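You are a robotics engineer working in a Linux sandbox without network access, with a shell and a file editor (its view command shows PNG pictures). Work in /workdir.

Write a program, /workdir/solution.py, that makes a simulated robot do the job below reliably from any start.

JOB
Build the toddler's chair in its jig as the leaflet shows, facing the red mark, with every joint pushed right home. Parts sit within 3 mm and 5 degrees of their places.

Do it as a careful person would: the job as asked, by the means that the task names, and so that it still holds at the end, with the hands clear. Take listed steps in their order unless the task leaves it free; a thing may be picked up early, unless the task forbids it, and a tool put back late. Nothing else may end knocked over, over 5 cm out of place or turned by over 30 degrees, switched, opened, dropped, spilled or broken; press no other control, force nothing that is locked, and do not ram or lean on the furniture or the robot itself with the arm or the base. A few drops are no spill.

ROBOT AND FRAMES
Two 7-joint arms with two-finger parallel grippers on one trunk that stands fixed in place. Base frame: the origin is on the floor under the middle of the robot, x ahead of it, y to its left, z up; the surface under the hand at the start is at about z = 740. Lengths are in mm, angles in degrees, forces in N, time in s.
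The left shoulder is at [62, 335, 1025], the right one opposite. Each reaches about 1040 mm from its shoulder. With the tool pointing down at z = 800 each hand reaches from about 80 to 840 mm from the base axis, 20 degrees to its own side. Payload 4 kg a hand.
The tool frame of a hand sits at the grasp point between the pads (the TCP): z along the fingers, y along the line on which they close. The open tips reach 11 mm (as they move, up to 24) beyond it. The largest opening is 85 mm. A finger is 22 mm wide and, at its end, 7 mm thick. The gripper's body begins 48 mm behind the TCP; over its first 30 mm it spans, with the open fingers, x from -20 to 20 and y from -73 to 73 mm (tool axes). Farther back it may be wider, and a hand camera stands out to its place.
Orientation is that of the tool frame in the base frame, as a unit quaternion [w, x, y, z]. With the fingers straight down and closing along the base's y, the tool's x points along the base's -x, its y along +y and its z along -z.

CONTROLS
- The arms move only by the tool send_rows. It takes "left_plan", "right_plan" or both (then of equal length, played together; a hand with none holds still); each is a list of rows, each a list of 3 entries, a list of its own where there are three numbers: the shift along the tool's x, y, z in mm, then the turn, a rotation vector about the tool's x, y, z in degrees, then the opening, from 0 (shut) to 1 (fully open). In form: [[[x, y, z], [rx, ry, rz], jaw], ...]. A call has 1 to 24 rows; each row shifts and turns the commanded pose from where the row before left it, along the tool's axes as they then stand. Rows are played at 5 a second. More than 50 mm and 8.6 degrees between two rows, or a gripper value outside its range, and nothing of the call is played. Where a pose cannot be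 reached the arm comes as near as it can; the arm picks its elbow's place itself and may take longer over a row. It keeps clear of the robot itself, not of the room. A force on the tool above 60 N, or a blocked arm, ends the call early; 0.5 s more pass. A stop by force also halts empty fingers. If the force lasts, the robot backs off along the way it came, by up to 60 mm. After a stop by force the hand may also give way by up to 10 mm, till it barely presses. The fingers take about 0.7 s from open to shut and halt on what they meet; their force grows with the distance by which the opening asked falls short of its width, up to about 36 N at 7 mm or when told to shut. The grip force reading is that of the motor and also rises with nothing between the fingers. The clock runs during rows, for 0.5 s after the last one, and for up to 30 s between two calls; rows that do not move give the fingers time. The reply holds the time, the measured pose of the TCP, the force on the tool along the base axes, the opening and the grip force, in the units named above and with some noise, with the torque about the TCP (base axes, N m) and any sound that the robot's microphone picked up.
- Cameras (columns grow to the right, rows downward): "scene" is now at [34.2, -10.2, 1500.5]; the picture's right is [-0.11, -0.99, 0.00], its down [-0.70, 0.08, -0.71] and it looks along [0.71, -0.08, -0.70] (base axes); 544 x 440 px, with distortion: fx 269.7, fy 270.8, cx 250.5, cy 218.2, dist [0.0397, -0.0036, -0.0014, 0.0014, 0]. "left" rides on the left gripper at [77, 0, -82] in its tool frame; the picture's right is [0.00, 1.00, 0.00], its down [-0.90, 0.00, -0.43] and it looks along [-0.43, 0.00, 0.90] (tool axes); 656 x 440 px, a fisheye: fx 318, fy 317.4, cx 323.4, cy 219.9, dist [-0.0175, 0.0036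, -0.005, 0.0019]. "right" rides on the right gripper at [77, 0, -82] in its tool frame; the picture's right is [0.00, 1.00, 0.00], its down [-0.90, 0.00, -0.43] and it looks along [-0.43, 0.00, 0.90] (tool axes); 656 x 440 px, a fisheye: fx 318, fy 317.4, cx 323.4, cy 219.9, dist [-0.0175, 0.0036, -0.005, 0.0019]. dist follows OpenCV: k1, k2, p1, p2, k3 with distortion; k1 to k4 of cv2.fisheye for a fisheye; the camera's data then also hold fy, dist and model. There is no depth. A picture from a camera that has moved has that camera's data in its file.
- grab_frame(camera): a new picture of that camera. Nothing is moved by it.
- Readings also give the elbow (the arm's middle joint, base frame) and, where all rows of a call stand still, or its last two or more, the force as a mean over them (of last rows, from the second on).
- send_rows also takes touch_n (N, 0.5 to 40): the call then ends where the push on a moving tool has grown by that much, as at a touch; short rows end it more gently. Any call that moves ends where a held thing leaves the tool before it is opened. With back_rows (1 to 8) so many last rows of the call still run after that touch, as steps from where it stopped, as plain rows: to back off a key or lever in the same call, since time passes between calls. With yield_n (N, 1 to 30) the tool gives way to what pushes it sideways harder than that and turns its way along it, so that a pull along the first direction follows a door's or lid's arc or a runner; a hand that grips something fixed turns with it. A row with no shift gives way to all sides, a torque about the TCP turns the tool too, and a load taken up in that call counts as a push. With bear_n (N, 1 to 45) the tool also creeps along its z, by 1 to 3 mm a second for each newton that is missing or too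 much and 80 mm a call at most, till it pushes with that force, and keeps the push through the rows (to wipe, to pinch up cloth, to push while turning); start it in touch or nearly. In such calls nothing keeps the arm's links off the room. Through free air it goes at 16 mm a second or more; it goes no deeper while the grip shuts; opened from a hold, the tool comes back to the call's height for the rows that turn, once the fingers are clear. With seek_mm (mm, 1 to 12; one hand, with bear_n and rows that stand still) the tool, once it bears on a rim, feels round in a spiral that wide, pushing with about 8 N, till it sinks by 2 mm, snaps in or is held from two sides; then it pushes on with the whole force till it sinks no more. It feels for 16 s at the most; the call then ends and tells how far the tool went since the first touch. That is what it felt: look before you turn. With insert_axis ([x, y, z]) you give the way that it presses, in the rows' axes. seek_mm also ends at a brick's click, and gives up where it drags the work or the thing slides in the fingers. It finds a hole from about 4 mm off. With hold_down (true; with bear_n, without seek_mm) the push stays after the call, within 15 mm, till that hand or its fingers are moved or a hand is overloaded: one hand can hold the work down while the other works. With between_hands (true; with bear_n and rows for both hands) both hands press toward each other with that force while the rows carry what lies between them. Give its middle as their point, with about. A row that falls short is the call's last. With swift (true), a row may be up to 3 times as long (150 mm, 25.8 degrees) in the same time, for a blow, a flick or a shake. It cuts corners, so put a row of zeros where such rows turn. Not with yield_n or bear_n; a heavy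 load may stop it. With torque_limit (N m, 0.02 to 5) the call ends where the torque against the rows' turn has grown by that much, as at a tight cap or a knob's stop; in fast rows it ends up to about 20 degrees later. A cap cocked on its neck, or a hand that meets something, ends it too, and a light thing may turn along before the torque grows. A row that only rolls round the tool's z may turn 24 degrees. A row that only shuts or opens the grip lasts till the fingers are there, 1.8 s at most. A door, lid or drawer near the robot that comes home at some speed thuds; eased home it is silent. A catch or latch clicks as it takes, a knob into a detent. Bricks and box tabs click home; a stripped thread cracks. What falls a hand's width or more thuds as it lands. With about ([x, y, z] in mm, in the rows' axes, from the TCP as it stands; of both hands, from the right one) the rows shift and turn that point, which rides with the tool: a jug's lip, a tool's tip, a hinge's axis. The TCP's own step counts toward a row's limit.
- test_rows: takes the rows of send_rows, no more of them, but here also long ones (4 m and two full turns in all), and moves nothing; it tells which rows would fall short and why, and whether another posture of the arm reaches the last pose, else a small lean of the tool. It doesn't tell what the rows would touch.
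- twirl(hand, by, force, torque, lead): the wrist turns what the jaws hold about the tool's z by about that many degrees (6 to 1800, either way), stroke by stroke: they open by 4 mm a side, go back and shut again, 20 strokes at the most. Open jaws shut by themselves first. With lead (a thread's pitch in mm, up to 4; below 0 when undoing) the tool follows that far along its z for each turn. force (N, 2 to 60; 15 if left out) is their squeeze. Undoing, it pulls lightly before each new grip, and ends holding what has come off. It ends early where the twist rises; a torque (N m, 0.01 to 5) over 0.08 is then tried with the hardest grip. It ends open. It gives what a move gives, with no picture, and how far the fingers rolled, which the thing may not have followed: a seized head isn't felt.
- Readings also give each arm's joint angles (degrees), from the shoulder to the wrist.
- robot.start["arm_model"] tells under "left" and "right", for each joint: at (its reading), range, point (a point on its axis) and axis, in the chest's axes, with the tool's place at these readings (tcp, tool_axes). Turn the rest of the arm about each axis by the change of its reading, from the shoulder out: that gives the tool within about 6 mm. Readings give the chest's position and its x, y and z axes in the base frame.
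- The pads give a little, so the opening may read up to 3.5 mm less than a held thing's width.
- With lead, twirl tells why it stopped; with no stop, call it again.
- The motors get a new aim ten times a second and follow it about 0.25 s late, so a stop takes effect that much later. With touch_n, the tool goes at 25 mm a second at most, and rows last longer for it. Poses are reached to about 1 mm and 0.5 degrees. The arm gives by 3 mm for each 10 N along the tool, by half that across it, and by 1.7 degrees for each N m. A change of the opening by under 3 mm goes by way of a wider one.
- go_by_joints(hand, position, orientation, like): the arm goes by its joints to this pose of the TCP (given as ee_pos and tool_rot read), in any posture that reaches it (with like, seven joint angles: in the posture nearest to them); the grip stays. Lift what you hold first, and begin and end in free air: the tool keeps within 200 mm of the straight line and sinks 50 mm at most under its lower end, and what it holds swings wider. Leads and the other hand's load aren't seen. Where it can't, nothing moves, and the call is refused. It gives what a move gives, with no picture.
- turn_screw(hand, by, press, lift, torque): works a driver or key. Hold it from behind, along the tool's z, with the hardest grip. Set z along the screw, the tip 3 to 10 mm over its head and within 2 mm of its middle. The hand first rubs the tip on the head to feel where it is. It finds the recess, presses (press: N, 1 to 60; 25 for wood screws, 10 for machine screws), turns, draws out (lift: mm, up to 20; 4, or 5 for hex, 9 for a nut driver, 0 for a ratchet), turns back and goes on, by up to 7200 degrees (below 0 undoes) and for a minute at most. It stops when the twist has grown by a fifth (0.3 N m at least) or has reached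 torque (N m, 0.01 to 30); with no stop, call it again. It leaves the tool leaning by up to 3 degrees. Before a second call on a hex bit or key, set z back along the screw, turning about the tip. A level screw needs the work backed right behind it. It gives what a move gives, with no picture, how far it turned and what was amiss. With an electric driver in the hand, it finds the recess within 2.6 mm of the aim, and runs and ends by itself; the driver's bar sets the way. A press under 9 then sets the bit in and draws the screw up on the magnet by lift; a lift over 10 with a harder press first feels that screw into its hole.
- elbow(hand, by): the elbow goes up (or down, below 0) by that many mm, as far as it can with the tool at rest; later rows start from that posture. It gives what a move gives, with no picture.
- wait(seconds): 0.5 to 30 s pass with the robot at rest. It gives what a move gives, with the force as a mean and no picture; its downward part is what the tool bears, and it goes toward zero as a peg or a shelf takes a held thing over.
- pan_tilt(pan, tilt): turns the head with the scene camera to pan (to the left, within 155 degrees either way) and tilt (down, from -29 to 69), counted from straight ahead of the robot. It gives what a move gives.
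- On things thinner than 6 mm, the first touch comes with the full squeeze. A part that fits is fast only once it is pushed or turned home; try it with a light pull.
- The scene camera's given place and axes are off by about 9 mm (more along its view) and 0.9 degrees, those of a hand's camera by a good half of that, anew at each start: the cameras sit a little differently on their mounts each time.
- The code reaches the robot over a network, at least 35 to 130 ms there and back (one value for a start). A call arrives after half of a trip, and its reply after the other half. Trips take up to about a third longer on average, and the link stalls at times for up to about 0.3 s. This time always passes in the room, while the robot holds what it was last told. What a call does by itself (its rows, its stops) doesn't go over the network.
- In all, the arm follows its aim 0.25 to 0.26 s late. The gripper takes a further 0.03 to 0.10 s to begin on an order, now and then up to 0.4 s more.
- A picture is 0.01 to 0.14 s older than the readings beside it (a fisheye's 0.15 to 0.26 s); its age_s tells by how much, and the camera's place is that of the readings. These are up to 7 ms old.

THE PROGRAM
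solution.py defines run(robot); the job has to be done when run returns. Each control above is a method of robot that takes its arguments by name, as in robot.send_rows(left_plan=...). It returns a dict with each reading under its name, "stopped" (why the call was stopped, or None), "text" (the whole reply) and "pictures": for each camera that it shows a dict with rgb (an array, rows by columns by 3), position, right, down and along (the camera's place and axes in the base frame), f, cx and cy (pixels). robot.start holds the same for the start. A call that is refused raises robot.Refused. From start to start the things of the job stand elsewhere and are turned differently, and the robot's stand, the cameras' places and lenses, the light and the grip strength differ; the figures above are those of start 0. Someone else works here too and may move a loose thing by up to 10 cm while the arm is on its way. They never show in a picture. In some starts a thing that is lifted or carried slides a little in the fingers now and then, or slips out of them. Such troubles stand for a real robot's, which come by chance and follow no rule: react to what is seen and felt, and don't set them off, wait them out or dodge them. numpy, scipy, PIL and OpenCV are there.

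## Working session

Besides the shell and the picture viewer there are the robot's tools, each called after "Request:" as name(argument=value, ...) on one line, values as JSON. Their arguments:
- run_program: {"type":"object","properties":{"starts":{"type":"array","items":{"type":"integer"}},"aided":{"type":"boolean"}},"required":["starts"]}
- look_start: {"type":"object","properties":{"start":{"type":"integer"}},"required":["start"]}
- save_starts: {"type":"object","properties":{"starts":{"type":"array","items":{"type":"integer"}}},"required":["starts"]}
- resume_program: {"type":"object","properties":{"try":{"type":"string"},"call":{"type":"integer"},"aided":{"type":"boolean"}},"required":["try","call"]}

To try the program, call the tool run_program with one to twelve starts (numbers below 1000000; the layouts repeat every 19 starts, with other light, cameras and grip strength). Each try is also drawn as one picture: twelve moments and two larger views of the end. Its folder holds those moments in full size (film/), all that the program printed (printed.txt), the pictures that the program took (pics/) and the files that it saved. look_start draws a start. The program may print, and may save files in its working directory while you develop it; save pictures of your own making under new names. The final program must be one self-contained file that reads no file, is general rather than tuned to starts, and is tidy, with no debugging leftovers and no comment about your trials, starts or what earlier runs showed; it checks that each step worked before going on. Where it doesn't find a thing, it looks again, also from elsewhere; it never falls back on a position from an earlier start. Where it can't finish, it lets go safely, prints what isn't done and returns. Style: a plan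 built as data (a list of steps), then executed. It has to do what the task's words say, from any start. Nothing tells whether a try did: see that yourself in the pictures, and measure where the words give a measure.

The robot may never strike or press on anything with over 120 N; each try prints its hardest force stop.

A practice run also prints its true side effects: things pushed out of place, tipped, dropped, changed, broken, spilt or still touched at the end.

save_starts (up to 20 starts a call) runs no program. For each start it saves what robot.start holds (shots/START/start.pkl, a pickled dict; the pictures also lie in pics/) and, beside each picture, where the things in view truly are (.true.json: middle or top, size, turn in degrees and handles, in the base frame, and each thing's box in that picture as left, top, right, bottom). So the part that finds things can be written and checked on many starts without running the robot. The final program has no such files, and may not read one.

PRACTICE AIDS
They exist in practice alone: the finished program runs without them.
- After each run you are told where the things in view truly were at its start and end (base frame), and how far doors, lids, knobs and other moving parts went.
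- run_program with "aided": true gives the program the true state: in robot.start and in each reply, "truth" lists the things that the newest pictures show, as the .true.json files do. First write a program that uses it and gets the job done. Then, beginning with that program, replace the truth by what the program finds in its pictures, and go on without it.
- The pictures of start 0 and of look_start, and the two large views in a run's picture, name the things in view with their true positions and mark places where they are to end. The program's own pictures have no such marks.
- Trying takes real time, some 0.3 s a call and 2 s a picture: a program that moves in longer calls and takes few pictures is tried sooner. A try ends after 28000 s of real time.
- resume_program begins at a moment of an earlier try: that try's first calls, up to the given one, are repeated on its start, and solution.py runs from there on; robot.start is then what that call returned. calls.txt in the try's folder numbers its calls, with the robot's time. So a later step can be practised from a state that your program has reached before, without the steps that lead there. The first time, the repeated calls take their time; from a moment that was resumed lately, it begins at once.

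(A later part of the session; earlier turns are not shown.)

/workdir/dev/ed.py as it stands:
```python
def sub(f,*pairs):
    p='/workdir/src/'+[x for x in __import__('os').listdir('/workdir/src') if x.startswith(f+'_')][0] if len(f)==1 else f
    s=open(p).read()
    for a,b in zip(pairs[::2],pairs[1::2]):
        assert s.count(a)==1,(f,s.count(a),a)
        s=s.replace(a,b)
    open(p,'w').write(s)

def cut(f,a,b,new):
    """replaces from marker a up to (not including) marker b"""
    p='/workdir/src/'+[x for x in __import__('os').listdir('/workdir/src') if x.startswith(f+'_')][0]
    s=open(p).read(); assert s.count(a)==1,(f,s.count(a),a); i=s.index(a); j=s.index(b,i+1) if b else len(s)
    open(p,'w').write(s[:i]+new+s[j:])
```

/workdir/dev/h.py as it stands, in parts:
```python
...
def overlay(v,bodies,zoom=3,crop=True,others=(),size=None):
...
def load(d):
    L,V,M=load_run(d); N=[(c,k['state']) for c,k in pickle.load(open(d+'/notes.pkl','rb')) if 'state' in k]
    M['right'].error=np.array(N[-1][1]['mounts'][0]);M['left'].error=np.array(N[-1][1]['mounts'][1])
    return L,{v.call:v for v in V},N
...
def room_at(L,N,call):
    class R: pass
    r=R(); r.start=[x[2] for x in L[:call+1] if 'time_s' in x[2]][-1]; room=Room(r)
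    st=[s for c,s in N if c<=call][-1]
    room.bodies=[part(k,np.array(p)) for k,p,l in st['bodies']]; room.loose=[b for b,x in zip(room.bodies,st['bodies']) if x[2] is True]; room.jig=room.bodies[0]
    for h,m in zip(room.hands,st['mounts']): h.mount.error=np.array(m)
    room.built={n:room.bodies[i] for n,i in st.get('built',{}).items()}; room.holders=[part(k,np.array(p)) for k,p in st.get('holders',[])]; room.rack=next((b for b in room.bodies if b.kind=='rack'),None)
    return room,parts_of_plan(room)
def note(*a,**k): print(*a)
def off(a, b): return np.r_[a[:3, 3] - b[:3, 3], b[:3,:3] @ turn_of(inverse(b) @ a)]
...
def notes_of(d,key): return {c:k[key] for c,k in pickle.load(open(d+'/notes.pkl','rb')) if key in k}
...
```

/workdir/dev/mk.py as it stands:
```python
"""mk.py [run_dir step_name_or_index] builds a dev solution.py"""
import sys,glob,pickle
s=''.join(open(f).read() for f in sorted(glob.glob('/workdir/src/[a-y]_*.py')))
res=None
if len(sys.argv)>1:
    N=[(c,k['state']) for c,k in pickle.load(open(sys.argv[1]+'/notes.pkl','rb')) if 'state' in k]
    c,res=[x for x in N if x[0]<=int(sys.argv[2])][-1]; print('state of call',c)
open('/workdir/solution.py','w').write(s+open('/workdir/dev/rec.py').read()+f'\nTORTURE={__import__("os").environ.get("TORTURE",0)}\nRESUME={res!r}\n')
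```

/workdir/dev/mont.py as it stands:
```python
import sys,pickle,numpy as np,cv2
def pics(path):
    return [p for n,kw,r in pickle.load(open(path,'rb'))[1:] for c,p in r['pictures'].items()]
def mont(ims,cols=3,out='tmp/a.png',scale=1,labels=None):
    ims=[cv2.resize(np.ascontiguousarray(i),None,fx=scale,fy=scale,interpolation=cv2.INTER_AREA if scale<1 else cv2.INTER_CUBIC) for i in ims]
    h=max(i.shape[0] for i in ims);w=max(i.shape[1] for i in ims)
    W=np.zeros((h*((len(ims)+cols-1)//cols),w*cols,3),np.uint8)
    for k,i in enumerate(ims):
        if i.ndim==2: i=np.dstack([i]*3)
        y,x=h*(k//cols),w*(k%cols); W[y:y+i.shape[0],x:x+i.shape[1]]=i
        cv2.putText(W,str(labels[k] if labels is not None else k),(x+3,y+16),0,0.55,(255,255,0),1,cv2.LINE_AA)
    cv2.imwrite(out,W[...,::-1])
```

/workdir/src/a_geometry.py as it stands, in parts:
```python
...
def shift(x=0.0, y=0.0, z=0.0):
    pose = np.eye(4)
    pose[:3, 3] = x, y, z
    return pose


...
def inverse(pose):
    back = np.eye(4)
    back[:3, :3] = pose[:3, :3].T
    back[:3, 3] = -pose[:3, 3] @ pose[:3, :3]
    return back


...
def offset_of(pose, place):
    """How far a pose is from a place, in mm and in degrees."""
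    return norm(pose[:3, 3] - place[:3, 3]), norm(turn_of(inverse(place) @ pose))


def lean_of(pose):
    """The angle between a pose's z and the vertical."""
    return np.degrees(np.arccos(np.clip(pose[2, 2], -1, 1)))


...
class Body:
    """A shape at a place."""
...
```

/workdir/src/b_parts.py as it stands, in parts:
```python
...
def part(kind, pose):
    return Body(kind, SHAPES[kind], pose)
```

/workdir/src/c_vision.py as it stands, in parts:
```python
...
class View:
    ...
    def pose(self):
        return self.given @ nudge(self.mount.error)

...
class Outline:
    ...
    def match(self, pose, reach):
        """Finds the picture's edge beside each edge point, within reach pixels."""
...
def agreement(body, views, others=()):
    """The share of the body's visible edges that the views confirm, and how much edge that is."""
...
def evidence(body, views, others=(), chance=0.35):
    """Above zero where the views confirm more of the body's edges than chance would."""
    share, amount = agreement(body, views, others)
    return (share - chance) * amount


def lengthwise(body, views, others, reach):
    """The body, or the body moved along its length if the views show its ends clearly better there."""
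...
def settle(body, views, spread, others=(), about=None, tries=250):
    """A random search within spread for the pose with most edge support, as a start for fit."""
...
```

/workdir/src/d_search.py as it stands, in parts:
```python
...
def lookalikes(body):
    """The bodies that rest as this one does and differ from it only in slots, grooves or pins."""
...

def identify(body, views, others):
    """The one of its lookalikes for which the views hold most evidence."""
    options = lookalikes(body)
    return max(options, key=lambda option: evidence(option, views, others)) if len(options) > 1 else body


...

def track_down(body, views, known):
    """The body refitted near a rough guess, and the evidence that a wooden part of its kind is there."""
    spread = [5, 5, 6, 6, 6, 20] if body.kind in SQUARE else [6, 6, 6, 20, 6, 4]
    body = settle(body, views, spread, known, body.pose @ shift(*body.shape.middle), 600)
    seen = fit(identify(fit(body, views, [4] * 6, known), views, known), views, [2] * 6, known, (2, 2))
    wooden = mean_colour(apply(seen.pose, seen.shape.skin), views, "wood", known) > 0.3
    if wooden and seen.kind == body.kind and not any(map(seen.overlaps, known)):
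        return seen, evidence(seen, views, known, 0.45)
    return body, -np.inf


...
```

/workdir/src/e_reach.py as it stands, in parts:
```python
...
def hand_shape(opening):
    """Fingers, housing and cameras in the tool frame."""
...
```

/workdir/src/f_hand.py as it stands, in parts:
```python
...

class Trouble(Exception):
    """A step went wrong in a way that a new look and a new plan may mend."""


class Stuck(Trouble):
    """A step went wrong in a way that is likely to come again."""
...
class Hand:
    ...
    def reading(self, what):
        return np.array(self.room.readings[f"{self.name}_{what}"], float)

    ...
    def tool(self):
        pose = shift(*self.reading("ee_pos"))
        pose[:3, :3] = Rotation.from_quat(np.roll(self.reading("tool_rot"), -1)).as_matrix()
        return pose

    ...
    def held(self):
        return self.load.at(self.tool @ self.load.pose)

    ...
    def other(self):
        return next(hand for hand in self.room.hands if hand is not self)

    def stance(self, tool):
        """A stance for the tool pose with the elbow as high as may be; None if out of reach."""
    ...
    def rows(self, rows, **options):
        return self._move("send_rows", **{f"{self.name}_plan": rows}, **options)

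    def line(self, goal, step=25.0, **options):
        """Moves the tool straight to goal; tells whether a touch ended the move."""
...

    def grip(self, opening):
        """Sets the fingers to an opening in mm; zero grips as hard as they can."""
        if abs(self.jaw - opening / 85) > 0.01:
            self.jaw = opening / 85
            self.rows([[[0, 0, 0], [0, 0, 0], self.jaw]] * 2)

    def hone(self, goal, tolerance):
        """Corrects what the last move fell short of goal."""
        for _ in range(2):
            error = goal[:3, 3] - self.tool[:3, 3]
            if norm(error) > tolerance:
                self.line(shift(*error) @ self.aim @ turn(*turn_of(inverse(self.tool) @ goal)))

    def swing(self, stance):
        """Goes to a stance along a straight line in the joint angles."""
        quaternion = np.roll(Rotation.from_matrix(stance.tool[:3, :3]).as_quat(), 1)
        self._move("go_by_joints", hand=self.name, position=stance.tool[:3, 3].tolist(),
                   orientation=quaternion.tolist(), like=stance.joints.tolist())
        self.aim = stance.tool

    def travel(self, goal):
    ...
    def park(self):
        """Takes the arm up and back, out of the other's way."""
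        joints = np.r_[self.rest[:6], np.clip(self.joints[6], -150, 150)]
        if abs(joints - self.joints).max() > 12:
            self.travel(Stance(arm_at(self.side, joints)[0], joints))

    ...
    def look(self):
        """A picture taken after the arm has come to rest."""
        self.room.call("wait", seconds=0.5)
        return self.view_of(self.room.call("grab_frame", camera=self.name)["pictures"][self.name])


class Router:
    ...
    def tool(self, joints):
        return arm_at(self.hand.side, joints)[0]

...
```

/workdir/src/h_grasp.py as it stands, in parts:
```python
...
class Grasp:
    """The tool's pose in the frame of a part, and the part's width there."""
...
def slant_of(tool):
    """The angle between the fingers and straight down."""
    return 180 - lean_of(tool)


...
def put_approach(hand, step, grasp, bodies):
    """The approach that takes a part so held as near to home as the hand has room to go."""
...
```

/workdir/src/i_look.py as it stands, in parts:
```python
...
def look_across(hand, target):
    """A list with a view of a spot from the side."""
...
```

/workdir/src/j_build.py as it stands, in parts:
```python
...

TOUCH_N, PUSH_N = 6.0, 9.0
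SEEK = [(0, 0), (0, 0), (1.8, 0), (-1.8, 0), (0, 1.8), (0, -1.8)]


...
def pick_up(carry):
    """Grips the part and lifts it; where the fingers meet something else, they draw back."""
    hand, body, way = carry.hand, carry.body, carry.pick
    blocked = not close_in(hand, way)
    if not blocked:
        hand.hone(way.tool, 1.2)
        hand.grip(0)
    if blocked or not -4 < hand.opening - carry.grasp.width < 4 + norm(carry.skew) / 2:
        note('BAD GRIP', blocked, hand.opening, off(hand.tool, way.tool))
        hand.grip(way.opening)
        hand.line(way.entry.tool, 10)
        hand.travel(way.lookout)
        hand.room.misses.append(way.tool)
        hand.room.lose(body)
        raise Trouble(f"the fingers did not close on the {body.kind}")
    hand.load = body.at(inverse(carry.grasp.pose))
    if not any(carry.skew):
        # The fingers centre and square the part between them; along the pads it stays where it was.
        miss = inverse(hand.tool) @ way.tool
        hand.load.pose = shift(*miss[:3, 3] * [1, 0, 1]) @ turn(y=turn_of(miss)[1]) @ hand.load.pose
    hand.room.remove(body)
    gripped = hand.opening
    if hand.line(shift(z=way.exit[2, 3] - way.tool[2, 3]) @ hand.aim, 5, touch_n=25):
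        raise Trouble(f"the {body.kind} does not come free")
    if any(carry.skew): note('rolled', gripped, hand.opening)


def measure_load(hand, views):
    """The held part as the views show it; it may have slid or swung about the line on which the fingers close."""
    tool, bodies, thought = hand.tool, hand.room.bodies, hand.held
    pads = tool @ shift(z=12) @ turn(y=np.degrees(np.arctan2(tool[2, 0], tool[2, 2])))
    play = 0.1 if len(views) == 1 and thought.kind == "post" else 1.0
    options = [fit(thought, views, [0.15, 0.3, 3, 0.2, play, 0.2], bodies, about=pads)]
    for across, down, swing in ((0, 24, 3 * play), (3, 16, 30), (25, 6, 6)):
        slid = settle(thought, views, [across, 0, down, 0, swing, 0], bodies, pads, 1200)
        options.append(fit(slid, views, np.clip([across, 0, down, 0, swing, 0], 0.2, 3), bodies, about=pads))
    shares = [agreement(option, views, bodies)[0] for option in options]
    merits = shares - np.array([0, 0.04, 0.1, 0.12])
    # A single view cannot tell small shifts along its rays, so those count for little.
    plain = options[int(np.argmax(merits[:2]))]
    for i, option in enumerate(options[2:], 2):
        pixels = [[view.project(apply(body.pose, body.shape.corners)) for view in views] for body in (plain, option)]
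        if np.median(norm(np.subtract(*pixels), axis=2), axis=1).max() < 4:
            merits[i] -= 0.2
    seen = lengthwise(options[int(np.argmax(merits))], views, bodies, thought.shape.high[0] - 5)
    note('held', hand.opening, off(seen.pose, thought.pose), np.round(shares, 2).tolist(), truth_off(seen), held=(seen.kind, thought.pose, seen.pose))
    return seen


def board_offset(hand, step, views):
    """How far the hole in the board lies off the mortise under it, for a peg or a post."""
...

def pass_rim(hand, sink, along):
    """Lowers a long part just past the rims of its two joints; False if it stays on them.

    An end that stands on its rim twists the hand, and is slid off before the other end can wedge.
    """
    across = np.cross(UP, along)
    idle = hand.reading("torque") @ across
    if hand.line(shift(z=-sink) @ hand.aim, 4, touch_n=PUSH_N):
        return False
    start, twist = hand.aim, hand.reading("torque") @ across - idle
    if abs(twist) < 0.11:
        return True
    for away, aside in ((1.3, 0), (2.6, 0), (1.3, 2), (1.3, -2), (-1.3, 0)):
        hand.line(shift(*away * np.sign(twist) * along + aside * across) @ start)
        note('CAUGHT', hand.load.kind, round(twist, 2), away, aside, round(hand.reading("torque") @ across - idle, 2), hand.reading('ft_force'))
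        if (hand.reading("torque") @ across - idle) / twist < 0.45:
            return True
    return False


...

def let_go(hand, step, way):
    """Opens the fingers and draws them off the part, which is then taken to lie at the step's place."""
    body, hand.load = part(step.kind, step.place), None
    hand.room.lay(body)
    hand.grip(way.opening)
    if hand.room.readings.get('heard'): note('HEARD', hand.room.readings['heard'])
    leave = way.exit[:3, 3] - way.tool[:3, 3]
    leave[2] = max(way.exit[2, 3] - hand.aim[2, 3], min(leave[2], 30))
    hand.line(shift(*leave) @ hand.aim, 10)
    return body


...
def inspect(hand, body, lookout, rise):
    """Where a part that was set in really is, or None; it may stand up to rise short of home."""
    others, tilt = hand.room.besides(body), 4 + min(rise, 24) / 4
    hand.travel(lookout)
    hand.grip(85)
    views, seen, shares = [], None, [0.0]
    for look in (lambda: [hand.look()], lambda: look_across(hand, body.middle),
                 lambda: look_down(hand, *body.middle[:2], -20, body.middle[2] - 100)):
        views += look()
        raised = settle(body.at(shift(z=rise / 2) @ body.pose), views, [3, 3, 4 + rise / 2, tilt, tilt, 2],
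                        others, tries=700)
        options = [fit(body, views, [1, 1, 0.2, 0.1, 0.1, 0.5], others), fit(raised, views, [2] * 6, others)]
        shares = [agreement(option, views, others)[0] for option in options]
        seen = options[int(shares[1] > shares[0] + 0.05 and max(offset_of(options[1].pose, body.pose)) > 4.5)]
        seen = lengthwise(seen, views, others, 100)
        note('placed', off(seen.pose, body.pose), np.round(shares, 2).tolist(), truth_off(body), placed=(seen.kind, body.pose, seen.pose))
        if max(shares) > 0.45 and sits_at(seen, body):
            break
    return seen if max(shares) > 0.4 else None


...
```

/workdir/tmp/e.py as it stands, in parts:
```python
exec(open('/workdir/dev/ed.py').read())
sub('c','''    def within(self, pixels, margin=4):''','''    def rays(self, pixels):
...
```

```bash
cd /workdir && cat > solution.py <<'E'
import numpy as np
def run(robot):
    np.set_printoptions(precision=1,suppress=True)
    go=lambda z: robot.go_by_joints(hand='right',position=[580,-20,z],orientation=[0,0,1,0])
    robot.go_by_joints(hand='left',position=[450,400,1060],orientation=[0,0,1,0])
    go(1060); robot.send_rows(right_plan=[[[0,0,0],[0,0,0],0]]*2)
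    def bear(r,f,n,**kw):
        p=np.array(r['right_ee_pos']); t=r['time_s']
        r=robot.send_rows(right_plan=[[[0,0,0],[0,0,0],0]]*n,bear_n=f,insert_axis=[0,0,1],**kw)
        print(f,n,kw or '',np.array(r['right_ee_pos'])-p,round(r['time_s']-t,1),r['right_ft_force'][2],r.get('right_mean force',[0,0,None])[2],r['stopped'] or '',[k for k in r if not k.startswith(('left','right')) and k not in robot.start] or '')
        return r
    for f,n in ((1.5,10),(2,5),(2,10),(2,24),(3,10),(8,2),(8,10),(12,10)): bear(go(950),f,n)
    for kw in ({},{'hold_down':True}):
        r=go(758+24.3+6); r=bear(r,2,14,**kw); r=bear(r,2,6,**kw); r=bear(r,9,6,**kw); r=bear(r,9,6,**kw)
        p=r['right_ee_pos']; r=robot.send_rows(right_plan=[[[0,0,-10],[0,0,0],0]]); print('up',np.subtract(r['right_ee_pos'],p))
    r=bear(go(758+24.3+30),9,24); print(r['text'][-300:])
    go(950)
E
```

```text
(no output)
```

Request:
run_program(starts=[3], aided=true)

```text
start 3: the program ran to its end; ended at 80 s after 34 calls; force stops 0; side effects: none; picture: runs/025_start3/film.png
truly, at the start (base frame, mm): slotted leg middle [454.0, -16.0, 805.0], turned -77.0 degrees; slotted leg middle [493.0, -186.0, 805.0], turned -53.0 degrees; slotted leg middle [739.0, -331.0, 805.0], turned 33.0 degrees; slotted leg middle [474.0, -286.0, 805.0], turned 132.0 degrees; plain rail middle [585.0, -267.0, 757.0], turned -109.0 degrees; plain rail middle [487.0, -414.0, 757.0], turned -83.0 degrees; pinned rail middle [669.0, -269.0, 765.0], turned 101.0 degrees; pinned rail middle [692.0, -530.0, 765.0], turned -1.0 degrees; seat board middle [479.0, 312.0, 748.0], turned -89.0 degrees; seat board middle [575.0, 316.0, 748.0], turned -94.0 degrees; seat board middle [679.0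, 365.0, 748.0], turned 101.0 degrees; seat board middle [785.0, 374.0, 748.0], turned 91.0 degrees; square peg middle [595.0, -430.0, 793.0], turned -90.0 degrees; square peg middle [650.0, -430.0, 793.0], turned -90.0 degrees; grooved post middle [725.0, -430.0, 844.0], turned -90.0 degrees; grooved post middle [790.0, -430.0, 844.0], turned 90.0 degrees
truly, at the end (base frame, mm): slotted leg middle [454.0, -16.0, 805.0], turned -77.0 degrees; slotted leg middle [493.0, -186.0, 805.0], turned -53.0 degrees; slotted leg middle [739.0, -331.0, 805.0], turned 33.0 degrees; slotted leg middle [474.0, -286.0, 805.0], turned 132.0 degrees; plain rail middle [585.0, -267.0, 757.0], turned -109.0 degrees; plain rail middle [487.0, -414.0, 757.0], turned -83.0 degrees; pinned rail middle [669.0, -269.0, 765.0], turned 101.0 degrees; pinned rail middle [692.0, -530.0, 765.0], turned -1.0 degrees; seat board middle [479.0, 312.0, 748.0], turned -89.0 degrees; seat board middle [575.0, 316.0, 748.0], turned -94.0 degrees; seat board middle [679.0, 365.0, 748.0], turned 101.0 degrees; seat board middle [785.0, 374.0, 748.0], turned 91.0 degrees; square peg middle [595.0, -430.0, 793.0], turned -90.0 degrees; square peg middle [650.0, -430.0, 793.0], turned -90.0 degrees; grooved post middle [725.0, -430.0, 844.0], turned -90.0 degrees; grooved post middle [790.0, -430.0, 844.0], turned 90.0 degrees
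1.5 10  [ 0.6 -0.1 -6.6] 2.6 -1.3 -0.07  
2 5  [ 0.4  0.3 -4.2] 1.6 0.1 -0.03  
2 10  [ 0.1 -0.1 -9.8] 2.6 -0.1 -0.27  
2 24  [ -0.2  -0.1 -22.1] 5.4 -0.9 0.02  
3 10  [  0.2  -0.5 -14.5] 2.6 1.1 0.01  
8 2  [ 0.3  0.3 -7.4] 1.0 -0.5 -0.15  
8 10  [ -0.3  -0.6 -33.8] 2.6 0.4 -0.13  
12 10  [  0.4   0.2 -51.6] 2.6 0.1 -0.11  
2 14  [ 0.6 -0.1 -5.8] 3.4 2.1 1.27  
2 6  [-0.1 -0.1  0. ] 1.8 2.9 2.1  
9 6  [ 0.   0.  -0.1] 1.8 11.4 8.2  
9 6  [0. 0. 0.] 1.8 9.3 8.84  
up [-0.3 -0.3  4.3]
2 14 {'hold_down': True} [ 0.2  0.2 -6.5] 3.3 2.9 1.29  
2 6 {'hold_down': True} [0. 0. 0.] 1.8 2.5 2.35  
9 6 {'hold_down': True} [-0.1  0.  -0.1] 1.8 10.9 8.14  
9 6 {'hold_down': True} [0.1 0.  0. ] 1.8 9.6 8.74  
up [0.2 0.4 4.9]
9 24  [  0.2   0.2 -30.6] 5.3 8.3 6.02  
ight_joint angles: [18.3, 58.3, -26.7, 68.1, 26.3, 59.5, 132.6]
right_elbow: [398.6, -225.1, 1247.0]
right joints allow a turn about the tool's z of: [360.0, -60.0]
chest position: [-0.1, -0.0, 1024.7]
chest axes: [[1.0, 0.0, 0.0002], [0.0, 1.0, 0.0], [-0.0002, 0.0, 1.0]]
head pan, tilt: [0.9, 45.3]
```

```bash
cd /workdir && export OMP_NUM_THREADS=1 && cat > dev/t25.py <<'E'
exec(open('dev/h.py').read())
ims=[]
for a in sys.argv[1:]:
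    d,c=a.split(':'); c=int(c); L,V,N=load(d); H=notes_of(d,'held'); c=max(k for k in H if k<=c); kind,thought,seen=H[c]
    room,steps=room_at(L,N,c); ks=[k for k in V if k<=c][-2:]; vs=[V[k] for k in ks]; print(ks,[v.hand for v in vs])
    vs[1].blockers.append(Body('hand',hand_shape(38),vs[0].tool))
    K=[b for b in room.bodies if b not in room.loose]
    b=part(kind,thought); t=time.time()
    g=settle(b,vs,[8,8,8,8,8,35],K,b.pose@shift(*b.shape.middle),2500); g=fit(g,vs,[3]*6,K); 
    print([round(evidence(o,vs,K)) for o in lookalikes(g)])
    g=fit(identify(g,vs,K),vs,[2]*6,K)
    print(off(g.pose,thought),agreement(g,vs,K),time.time()-t,[(t['centre']-g.middle,t['tilt']) for t in vs[0].truth if norm(t['centre']-g.middle)<30],lean_of(g.pose))
    ims+=[overlay(v,[g],2,True,K,(600,400)) for v in vs]
mont(ims,2)
E
python dev/t25.py runs/023_start13:490 runs/022_start8:510
```

```text
[484, 487] ['left', 'right']
[171, 164, 175, 182, 154, 169, 195, 179]
[  -2.82    3.41  129.79  -19.48 -178.71    0.84] (np.float64(0.7478082074267269), np.float64(401.9091949479956)) 1.0885074138641357 [(array([-0.05, -0.97,  0.12]), 180)] 179.60161466316904
[504, 507] ['right', 'left']
[111, 94, 81, 92, 88, 87, 86, 87]
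[  4.16  -4.05  -0.42  -3.67  -0.93 -16.97] (np.float64(0.5242278068940956), np.float64(633.7014887335872)) 1.0333569049835205 [(array([-0.63,  0.28, -0.27]), 4)] 3.962913874621673
```

View /workdir/tmp/a.png

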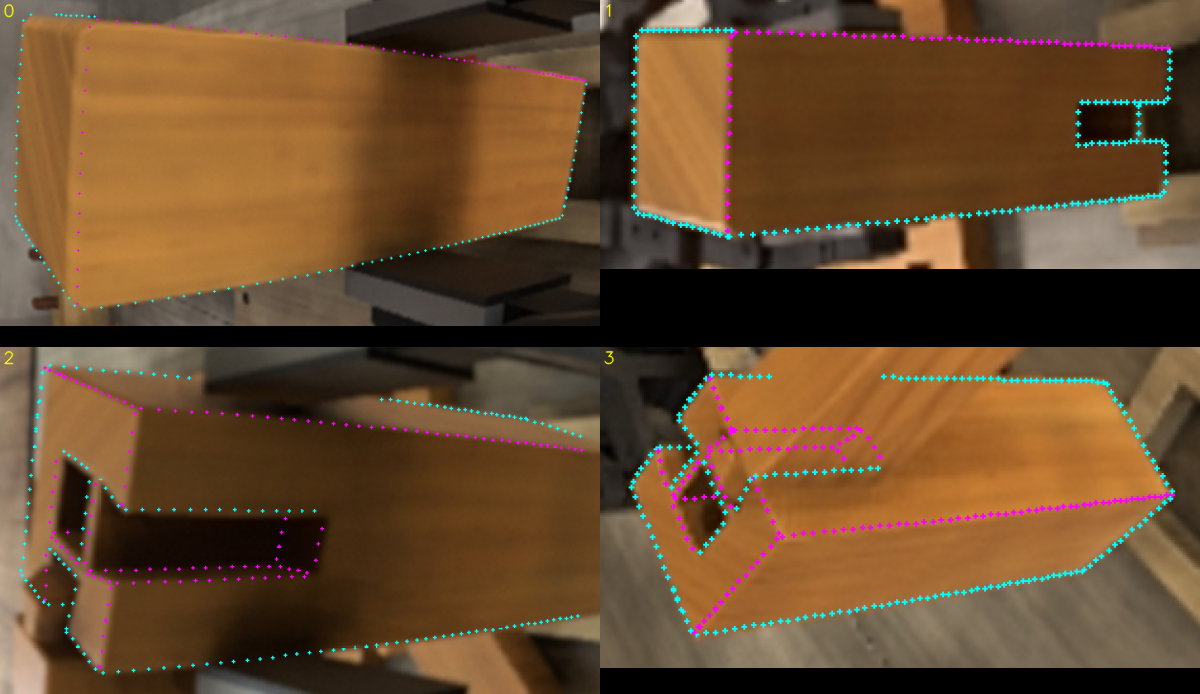

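```bash
cd /workdir && export OMP_NUM_THREADS=1 && cat > dev/t26.py <<'E'
exec(open('dev/h.py').read())
R=collections.defaultdict(list)
for d in sys.argv[1:]:
    L,V,N=load(d)
    for key in ('held','placed'):
        for c,(kind,thought,seen) in notes_of(d,key).items():
            if kind not in('leg','post') or c not in V: continue
            room,steps=room_at(L,N,c); K=[b for b in room.bodies if b not in room.loose]
            e=[evidence(o,[V[c]],K) for o in lookalikes(part(kind,seen))]
            R[key,kind].append(round(e[0]-max(e[1:])))
            if R[key,kind][-1]<-2: print(d,c,key,kind,np.round(e))
for k,v in R.items(): print(k,len(v),sorted(v)[:12],np.median(v))
E
python dev/t26.py runs/022_start{1,2,4,5,6,8,9,14} runs/023* runs/020*
```

```text
runs/022_start1 454 held post [34. 39. 25. 25.]
runs/022_start1 480 held post [42. 54. 39. 31.]
runs/022_start4 412 held post [52. 58. 46. 37.]
runs/022_start5 454 held post [37. 43. 40. 16.]
runs/022_start5 442 placed post [43. 39. 39. 46.]
runs/022_start6 470 held post [69. 72. 61. 50.]
runs/022_start8 494 held leg [ 5. -3. 13. -2. -3. -3. -3. -8.]
runs/022_start8 504 held leg [-29. -32. -36. -37. -27. -18. -18. -27.]
runs/022_start8 514 held leg [-21. -26. -29. -29. -16.  -9.  -9. -17.]
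runs/022_start8 524 held leg [-19. -21. -24. -24.  -9.  -3.  -3.  -9.]
runs/022_start8 534 held leg [-10. -11.  -8. -13.   2.   8.   8.   3.]
runs/022_start8 546 held leg [-6. -8. -7. -5.  3. 10.  9.  3.]
runs/023_start13 244 held leg [-33. -41. -35. -30. -21. -18. -16. -23.]
runs/023_start13 474 held leg [44. 28. 29. 46. 49. 45. 57. 53.]
runs/023_start13 484 held leg [57. 38. 39. 54. 53. 52. 63. 61.]
runs/023_start13 494 held leg [56. 43. 41. 58. 56. 54. 64. 63.]
runs/023_start13 504 held leg [59. 41. 41. 54. 54. 52. 65. 62.]
runs/023_start13 514 held leg [62. 46. 43. 57. 55. 54. 66. 63.]
runs/023_start13 524 held leg [64. 49. 48. 61. 60. 59. 71. 68.]
runs/023_start13 540 held leg [64. 49. 50. 60. 54. 55. 69. 70.]
runs/023_start13 100 placed leg [53. 31. 33. 57. 57. 57. 73. 70.]
runs/023_start13 252 placed leg [-40. -43. -43. -43. -14. -15. -15. -15.]
runs/023_start13 256 placed leg [-47. -58. -51. -42. -35. -34. -33. -33.]
runs/023_start13 259 placed leg [-45. -52. -49. -42. -29. -26. -26. -29.]
runs/020_start0 440 held post [56. 63. 53. 51.]
runs/020_start18 568 held post [58. 60. 49. 45.]
runs/020_start3 434 held post [35. 38. 32. 28.]
('held', 'leg') 89 [-18, -17, -16, -16, -13, -13, -11, -8, -8, -8, -6, -6] 18.0
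('held', 'post') 23 [-12, -6, -6, -6, -5, -3, -3, -3, -1, 0, 2, 3] 3.0
('placed', 'leg') 74 [-26, -19, -19, -14, 0, 1, 3, 6, 6, 6, 8, 8] 15.0
('placed', 'post') 21 [-3, -2, 3, 4, 4, 5, 6, 8, 8, 8, 9, 9] 9.0
```

```bash
cd /workdir && export OMP_NUM_THREADS=1 && python - <<'E'
exec(open('dev/ed.py').read())
cut('f','    def grip(self, opening):','    def swing(','''    def stay(self, count, **options):
        self.rows([[[0, 0, 0], [0, 0, 0], self.jaw]] * count, **options)

    def grip(self, opening):
        """Sets the fingers to an opening in mm; zero grips as hard as they can."""
        if abs(self.jaw - opening / 85) > 0.01:
            self.jaw = opening / 85
            self.stay(2)

    def bear(self, force, count):
        """Creeps straight down for that many rows, pushing with that force at the most; returns the way made."""
        start = self.tool
        self.stay(count, bear_n=float(force), insert_axis=(-start[2, :3]).tolist())
        self.aim = shift(z=self.tool[2, 3] - self.aim[2, 3]) @ self.aim
        note('  bear', round(force, 1), count, off(self.tool, start)[:3], self.reading('ft_force'))
        return start[2, 3] - self.tool[2, 3]

    def sink(self, z, force):
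        """Lets the tool creep down to height z, which is steadier than a move by rows; False if it is held up."""
        idle = 0
        while idle < 5 and (way := self.tool[2, 3] - z) > 0.8:
            count = int(min(np.ceil(way / (CREEP * (force + 1))), 24, 70 / (CREEP * force)))
            gone = self.bear(np.clip(way / (CREEP * count) - 1, 1, force), count)
            idle = idle + count if gone < 0.4 else 0
        if idle:
            self.bear(1, 5)
        return not idle

''')
sub('f','class Trouble(Exception):','CREEP = 0.44  # mm in each row for each newton that a bearing tool lacks\n\n\nclass Trouble(Exception):')
sub('d','''def identify(body, views, others):
    """The one of its lookalikes for which the views hold most evidence."""
    options = lookalikes(body)
    return max(options, key=lambda option: evidence(option, views, others)) if len(options) > 1 else body
''','''def identify(body, views, others, margin=0.0):
    """The body, or a lookalike of it for which the views hold more evidence by that margin."""
    options = [body, *lookalikes(body)]
    if len(options) == 2:
        return body
    return max(options, key=lambda option: evidence(option, views, others) + margin * (option is body))
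''','''def track_down(body, views, known):
    """The body refitted near a rough guess, and the evidence that a wooden part of its kind is there."""
    spread = [5, 5, 6, 6, 6, 20] if body.kind in SQUARE else [6, 6, 6, 20, 6, 4]
    body = settle(body, views, spread, known, body.pose @ shift(*body.shape.middle), 600)
    seen = fit(identify(fit(body, views, [4] * 6, known), views, known), views, [2] * 6, known, (2, 2))
''','''def refit(body, views, others, scope=1.0):
    """The body fitted from a rough guess, free to shift and turn in every way."""
    spread = scope * np.array([5, 5, 6, 6, 6, 20] if body.kind in SQUARE else [6, 6, 6, 20, 6, 4])
    body = settle(body, views, spread, others, body.pose @ shift(*body.shape.middle), int(600 * scope ** 3))
    return fit(body, views, [4] * 6, others)


def track_down(body, views, known):
    """The part near a rough guess, and the evidence that a wooden part of that kind is there."""
    seen = fit(identify(refit(body, views, known), views, known), views, [2] * 6, known, (2, 2))
''')
sub('j','''SEEK = [(0, 0), (0, 0), (1.8, 0), (-1.8, 0), (0, 1.8), (0, -1.8)]
''','''# Where a part is tried on its joint, in three rounds with a new look before each.
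TAPS = [[(0, 0), (1.2, 0), (-1.2, 0), (0, 1.2), (0, -1.2)],
        [(0, 0), (1.3, 1.3), (-1.3, -1.3), (1.3, -1.3), (-1.3, 1.3)],
        [(0, 0), (2.6, 0), (-2.6, 0), (0, 2.6), (0, -2.6)]]
''','TOUCH_N, PUSH_N = 6.0, 9.0','TOUCH_N, PUSH_N = 6.0, 10.0','''        hand.hone(way.tool, 1.2)
''','',
'''    seen = lengthwise(options[int(np.argmax(merits))], views, bodies, thought.shape.high[0] - 5)
''','''    seen = options[int(np.argmax(merits))]
    if len(views) > 1:
        askew = max((refit(body, views, bodies, 1.6) for body in (thought, seen)), key=lambda body: evidence(body, views, bodies))
        shares.append(agreement(askew, views, bodies)[0])
        if shares[-1] > max(shares[:-1]) + 0.08:
            seen = askew
    seen = lengthwise(seen, views, bodies, thought.shape.high[0] - 5)
    if seen.kind == "leg" or seen.kind == "post" and len(views) > 1:
        seen = identify(seen, views, bodies, 10)
''','''        seen = lengthwise(seen, views, others, 100)
        note('placed\'''','''        seen = identify(seen, views, others, 10) if body.kind in SQUARE else lengthwise(seen, views, others, 100)
        note('placed\'''')
cut('j','def pass_rim(','def let_go(','''def look_at_load(hand, in_doubt):
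    """Finds how the part sits in the fingers, with the other hand's camera too if need be; returns the views."""
    views = [hand.look()]
    seen = measure_load(hand, views)
    moved = max(np.divide(offset_of(seen.pose, hand.held.pose), [5, 2.5])) > 1
    stood_up = seen.kind in SQUARE and slant_of(hand.tool) > 55
    if in_doubt or moved or stood_up or agreement(seen, views, hand.room.bodies)[0] < 0.45:
        views += look_across(hand.other, seen.middle - 25 * UP)
        hand.other.park()
        seen = measure_load(hand, views)
    hand.load = seen.at(inverse(hand.tool) @ seen.pose)
    return views


def lower(hand, step, early, aside, force):
    """Lets the held part down into its joint; returns how far from home it stays, or None if it stands on the rim.

    It passes the rim with little force, so that an end that catches there does not swing it in the fingers.
    """
    home = (step.place @ inverse(hand.load.pose))[2, 3]
    past_rim = max(early, 5.0, step.depth - 5 - BOARD_HEIGHT * (step.kind in ("peg", "post", "slat")))
    if norm(aside) > 1.5:
        note('aside', aside)
        if not hand.sink(home + step.depth - 10, force) or hand.line(shift(*-aside) @ hand.aim, 2, touch_n=TOUCH_N):
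            return None
    hand.sink(home + past_rim, force)
    if hand.tool[2, 3] > home + past_rim + 2:
        return None
    touched = not hand.sink(home + (early if early > 1 else -10), PUSH_N)
    short = hand.tool[2, 3] - home
    if not -6 < short < max(early + 4, past_rim - 2):
        return None
    return short if touched else max(short, 3.0)


def set_in(hand, step, way):
    """Lowers the held part into its place; returns the approach and how far from home the part still is.

    A part that stands on the rim is lifted and tried again. One that binds in its joint is left
    there to be pushed, since drawing it out would lift its neighbours.
    """
    early = way.tool[2, 3] - way.entry.tool[2, 3] + step.depth + 6
    for failures, taps in enumerate(TAPS):
        hand.travel(way.lookout)
        views = look_at_load(hand, failures > 0)
        grasp = Grasp(inverse(hand.load.pose), hand.opening)
        home = step.place @ grasp.pose
        if max(offset_of(shift(z=early) @ home, way.tool)) > 4:
            way = put_approach(hand, step, grasp, hand.room.bodies)
            if way is None:
                raise Trouble(f"the {step.kind} has slid too far in the fingers")
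            early = way.tool[2, 3] - home[2, 3]
        aside = board_offset(hand, step, views)
        for tap in taps:
            entry = shift(*aside + (step.depth + 6) * UP) @ step.place @ shift(*tap) @ grasp.pose
            hand.travel(hand.stance(entry) or way.entry)
            try:
                short = lower(hand, step, early, aside, TOUCH_N if step.kind in SQUARE else 1.5 * 2 ** failures)
                note('in', short is not None, off(hand.tool, home), round(early, 1), tap)
                if short is not None:
                    return way, short
                hand.line(shift(z=entry[2, 3] - hand.aim[2, 3]) @ hand.aim, 5)
            except Slipped:
                note('SLIPPED at the place')
                return way, step.depth
    raise Stuck(f"the {step.kind} does not go into its place")


''')
E
grep -n "hone" src/*.py; python dev/mk.py; python -c "import solution"
```

```text
(no output)
```

Request:
run_program(starts=[5,8], aided=true)

```text
start 5: the program ran to its end; ended at 1230 s after 676 calls; force stops 0; side effects: none; picture: runs/026_start5/film.png
truly, at the start (base frame, mm): slotted leg middle [407.0, -149.0, 805.0], turned 77.0 degrees; slotted leg middle [620.0, -438.0, 805.0], turned -13.0 degrees; slotted leg middle [434.0, -424.0, 805.0], turned -176.0 degrees; slotted leg middle [412.0, -250.0, 805.0], turned -107.0 degrees; plain rail middle [468.0, -195.0, 757.0], turned -89.0 degrees; plain rail middle [542.0, -167.0, 757.0], turned -81.0 degrees; pinned rail middle [622.0, -139.0, 765.0], turned 83.0 degrees; pinned rail middle [745.0, 197.0, 765.0], turned 68.0 degrees; seat board middle [382.0, 388.0, 748.0], turned -92.0 degrees; seat board middle [460.0, 391.0, 748.0], turned -90.0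 degrees; seat board middle [566.0, 428.0, 748.0], turned -83.0 degrees; seat board middle [680.0, 437.0, 748.0], turned -91.0 degrees; square peg middle [507.0, -334.0, 793.0], turned -93.0 degrees; square peg middle [562.0, -337.0, 793.0], turned -93.0 degrees; grooved post middle [637.0, -340.0, 844.0], turned -93.0 degrees; grooved post middle [702.0, -343.0, 844.0], turned 87.0 degrees
truly, at the end (base frame, mm): slotted leg middle [625.0, 200.0, 823.0], turned -180.0 degrees; slotted leg middle [435.0, 10.0, 823.0], turned 0.0 degrees; slotted leg middle [625.0, 10.0, 823.0], turned 90.0 degrees; slotted leg middle [435.0, 200.0, 823.0], turned -90.0 degrees; plain rail middle [435.0, 105.0, 871.0], turned -90.0 degrees; pinned rail middle [530.0, 10.0, 879.0], turned 180.0 degrees; pinned rail middle [530.0, 200.0, 879.0], turned 0.0 degrees; seat board middle [435.0, 105.0, 896.0], turned -90.0 degrees; seat board middle [625.0, 105.0, 896.0], turned -90.0 degrees; seat board middle [561.0, 105.0, 896.0], turned -90.0 degrees; seat board middle [498.0, 105.0, 896.0], turned -90.0 degrees; square peg middle [435.0, 200.0, 881.0], turned -90.0 degrees; square peg middle [435.0, 10.0, 881.0], turned 0.0 degrees; grooved post middle [625.0, 200.0, 956.0], turned -90.0 degrees; grooved post middle [625.0, 10.0, 957.0], turned 91.0 degrees; ladder slat middle [625.0, 105.0, 941.0], turned -90.0 degrees
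[554] TROUBLE middle slat: the parts do not lie as they were last seen 
The chair is built.

start 8: the program ran to its end; ended at 1127 s after 612 calls; force stops 0; side effects: none; picture: runs/026_start8/film.png
truly, at the start (base frame, mm): slotted leg middle [404.0, -158.0, 805.0], turned -49.0 degrees; slotted leg middle [392.0, -226.0, 805.0], turned 155.0 degrees; slotted leg middle [405.0, -412.0, 805.0], turned -121.0 degrees; slotted leg middle [415.0, -541.0, 805.0], turned -131.0 degrees; plain rail middle [533.0, -267.0, 757.0], turned 34.0 degrees; plain rail middle [729.0, -516.0, 757.0], turned 6.0 degrees; pinned rail middle [794.0, -64.0, 765.0], turned -32.0 degrees; pinned rail middle [854.0, -266.0, 765.0], turned -53.0 degrees; seat board middle [405.0, 342.0, 748.0], turned -89.0 degrees; seat board middle [493.0, 294.0, 748.0], turned -97.0 degrees; seat board middle [595.0, 335.0, 748.0], turned -91.0 degrees; seat board middle [673.0, 305.0, 748.0], turned -89.0 degrees; square peg middle [490.0, -426.0, 793.0], turned -84.0 degrees; square peg middle [545.0, -420.0, 793.0], turned -84.0 degrees; grooved post middle [620.0, -413.0, 844.0], turned -84.0 degrees; grooved post middle [684.0, -407.0, 844.0], turned 96.0 degrees
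truly, at the end (base frame, mm): slotted leg middle [625.0, -90.0, 823.0], turned 90.0 degrees; slotted leg middle [625.0, 100.0, 823.0], turned 180.0 degrees; slotted leg middle [435.0, 100.0, 823.0], turned -90.0 degrees; slotted leg middle [435.0, -90.0, 823.0], turned 0.0 degrees; plain rail middle [436.0, 5.0, 871.0], turned 90.0 degrees; pinned rail middle [531.0, 100.0, 879.0], turned 0.0 degrees; pinned rail middle [530.0, -90.0, 879.0], turned 0.0 degrees; seat board middle [499.0, 5.0, 896.0], turned -90.0 degrees; seat board middle [562.0, 5.0, 896.0], turned -90.0 degrees; seat board middle [436.0, 5.0, 896.0], turned -90.0 degrees; seat board middle [625.0, 5.0, 896.0], turned -90.0 degrees; square peg middle [436.0, 101.0, 881.0], turned 0.0 degrees; square peg middle [435.0, -90.0, 881.0], turned -1.0 degrees; grooved post middle [625.0, 100.0, 956.0], turned -90.0 degrees; grooved post middle [625.0, -90.0, 956.0], turned 90.0 degrees; ladder slat middle [625.0, 6.0, 1019.0], turned -90.0 degrees
The chair is built.
```

```bash
cd /workdir; cat > dev/ins.py <<'E'
import sys,re,glob,numpy as np
X=[]
for d in sys.argv[1:]:
    out=[];cur=None
    for l in open(d+'/notes.txt'):
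        m=re.match(r'\[(\d+)\] == (.*?) \[',l)
        if m: cur=[m[1],m[2]];out.append(cur)
        m=re.match(r'\[(\d+)\] (in|pushed) (\w+)( \d+)? \[(.*?)\]( -?[\d.]+)?',l)
        if m:
            v=list(map(float,m[5].split())); cur.append(f"{'x' if m[2]=='in' and m[3]=='False' else m[2][0]}{v[2]-float(m[6] or 0):.0f}")
    print(d[-7:],'; '.join(' '.join(c) for c in out if any(x[0]=='x' or abs(float(x[1:]))>2.5 for x in c[2:])))
E
python dev/ins.py runs/026*; grep -v "seen\|placed" runs/026_start8/notes.txt | sed -n '2,9p;31,40p;68,77p' | cut -c1-130; tail -2 runs/026_start8/notes.txt; grep -A3 "^\[554\] NOT" runs/026_start5/notes.txt;  grep FOUND runs/026_start5/notes.txt
```

```text
_start5 178 front rail x32 x32 i-1
_start8 
[48] == back left leg [ 392.7 -226.2  805. ] r s7/7 r0,0 g0 e0
[61] held 38.0 [ 0.2  0.9  0.8  0.5  0.1 -0. ] [0.61, 0.6, 0.6, 0.61] true [-0.1 -0.1 -0.6] tilt 0
[63]   bear 5.6 4 [ -0.1   0.  -12.6] [-0.1 -0.1 -0.3]
[64]   bear 9.2 4 [-0.3 -0.1 -7.3] [-1.9 -1.   7.8]
[65]   bear 7.1 3 [0.1 0.1 0.1] [-0.8 -1.7  5.8]
[66]   bear 7.1 3 [ 0.1  0.1 -0.1] [-1.9 -1.   5.8]
[67]   bear 1 5 [ 0.1 -0.2  0.1] [ 0.  -0.2  0.1]
[67] in True [-0.   0.1  0.7  0.2 -0.1 -0. ] 0.0 (0, 0)
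[139]   bear 3.5 2 [ 0.  -0.3 -1.7] [ 0.  -0.7 -0.5]
[140]   bear 4.2 1 [ 0.   0.1 -2.3] [-1.1 -0.3 -0.7]
[141]   bear 9.8 4 [-0.1  0.2 -8.3] [-2.8 -1.4 10.4]
[142]   bear 7.1 3 [0.4 0.  0.1] [-3.  -1.8  6.3]
[143]   bear 7.2 3 [0.  0.1 0. ] [-3.7 -2.   7.4]
[144]   bear 1 5 [-0.2 -0.4  0. ] [-1.5 -0.2  0.3]
[144] in True [-0.4 -0.2  0.8  0.   0.2 -0.2] 0.0 (0, 0)
[150] == back rail [ 729.9 -516.1  757. ] r s0/0 r0,0 g0 e0
[163] held 18.2 [ 0.4 -0.  -0.6  0.3  0.   0.1] [0.62, 0.62, 0.66, 0.66] true [ 0.2 -0.   0.2] tilt 0
[165]   bear 1.3 11 [ 0.  -0.4 -7.3] [ 0.1 -0.4 -0.9]
[226]   bear 6.7 3 [0.1 0.  0. ] [-0.8  0.7  6.6]
[227]   bear 6.7 3 [0.  0.1 0. ] [-1.1 -1.7  6.8]
[228]   bear 1 5 [-0.5 -0.6  0. ] [-0.4  0.5  0.8]
[228] in True [ 0.  -0.2  0.2  0.2 -0.2  0. ] 0.0 (0, 0)
[234] == right rail [ 855.2 -265.1  765. ] r s23/22 r-5,0 g0 e0
[242] rolled 17.8 17.8
[246] held 17.8 [ 0.1  0.1  0.5  0.   0.2 -0.1] [0.57, 0.57, 0.57, 0.58] true [ 0.2 -0.3 -0.8] tilt 0
[248]   bear 1.3 11 [ 0.7  0.  -6. ] [-1.   0.2 -1.3]
[249]   bear 1.3 5 [-0.1 -0.2 -2.4] [-0.2 -0.8 -0.9]
[250]   bear 1.1 3 [-0.1  0.3 -1.2] [ 0.3 -0.4  0.1]
[611] final [('le', 0.27, 7.6), ('le', 0.24, 5.72), ('le', 0.43, 13.38), ('le', 0.41, 18.84), ('pl', 0.0, 0.0), ('pl', 0.0, 0.0), ('pi', 0.5, 59.88), ('pi', 0.57, 62.34), ('bo', 0.62, 539.92), ('bo', 0.62, 607.42), ('bo', 0.6, 152.23), ('bo', 0.69, 492.23), ('pe', 0.53, 61.6), ('pe', 0.49, 58.43), ('po', 0.54, 342.89), ('po', 0.61, 286.02), ('sl', 0.53, 237.47), ('sl', 0.56, 248.04), ('sl', 0.62, 227.27), ('to', 0.56, 515.31)]
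real 944 {'go_by_joints': 294, 'wait': 48, 'grab_frame': 94, 'send_rows': 410} cpu 93 MB 414
[554] NOT THERE slat [ 691.1 -178.5  767.4] (np.float64(0.2329902827281995), np.float64(208.48337052880072))
[554] TROUBLE middle slat: the parts do not lie as they were last seen 
[554] == search slat [ 691.1 -178.5  767.4]
[566] rack [-0.1  0.2  0.  -0.  -0.  -0. ] [0.69, 1687.85]
[566] FOUND slat [ 689.7 -179.3  767.7] [-1.4 -0.8  0.3] lean 6 [0.75, 559.92] 
```

```bash
cd /workdir && export OMP_NUM_THREADS=1 && python - <<'E'
exec(open('dev/ed.py').read())
sub('f','''            count = int(min(np.ceil(way / (CREEP * (force + 1))), 24, 70 / (CREEP * force)))
            gone = self.bear(np.clip(way / (CREEP * count) - 1, 1, force), count)
''','''            count = int(min(np.ceil(min(way, 60) / (CREEP * force)), 24))
            gone = self.bear(np.clip(way / (CREEP * count), 1, force), count)
''','''        note('  bear', round(force, 1), count, off(self.tool, start)[:3], self.reading('ft_force'))
''','')
sub('j','early if early > 1 else -10','early if early > 1 else -12')
E
python dev/mk.py
```

```text
(no output)
```

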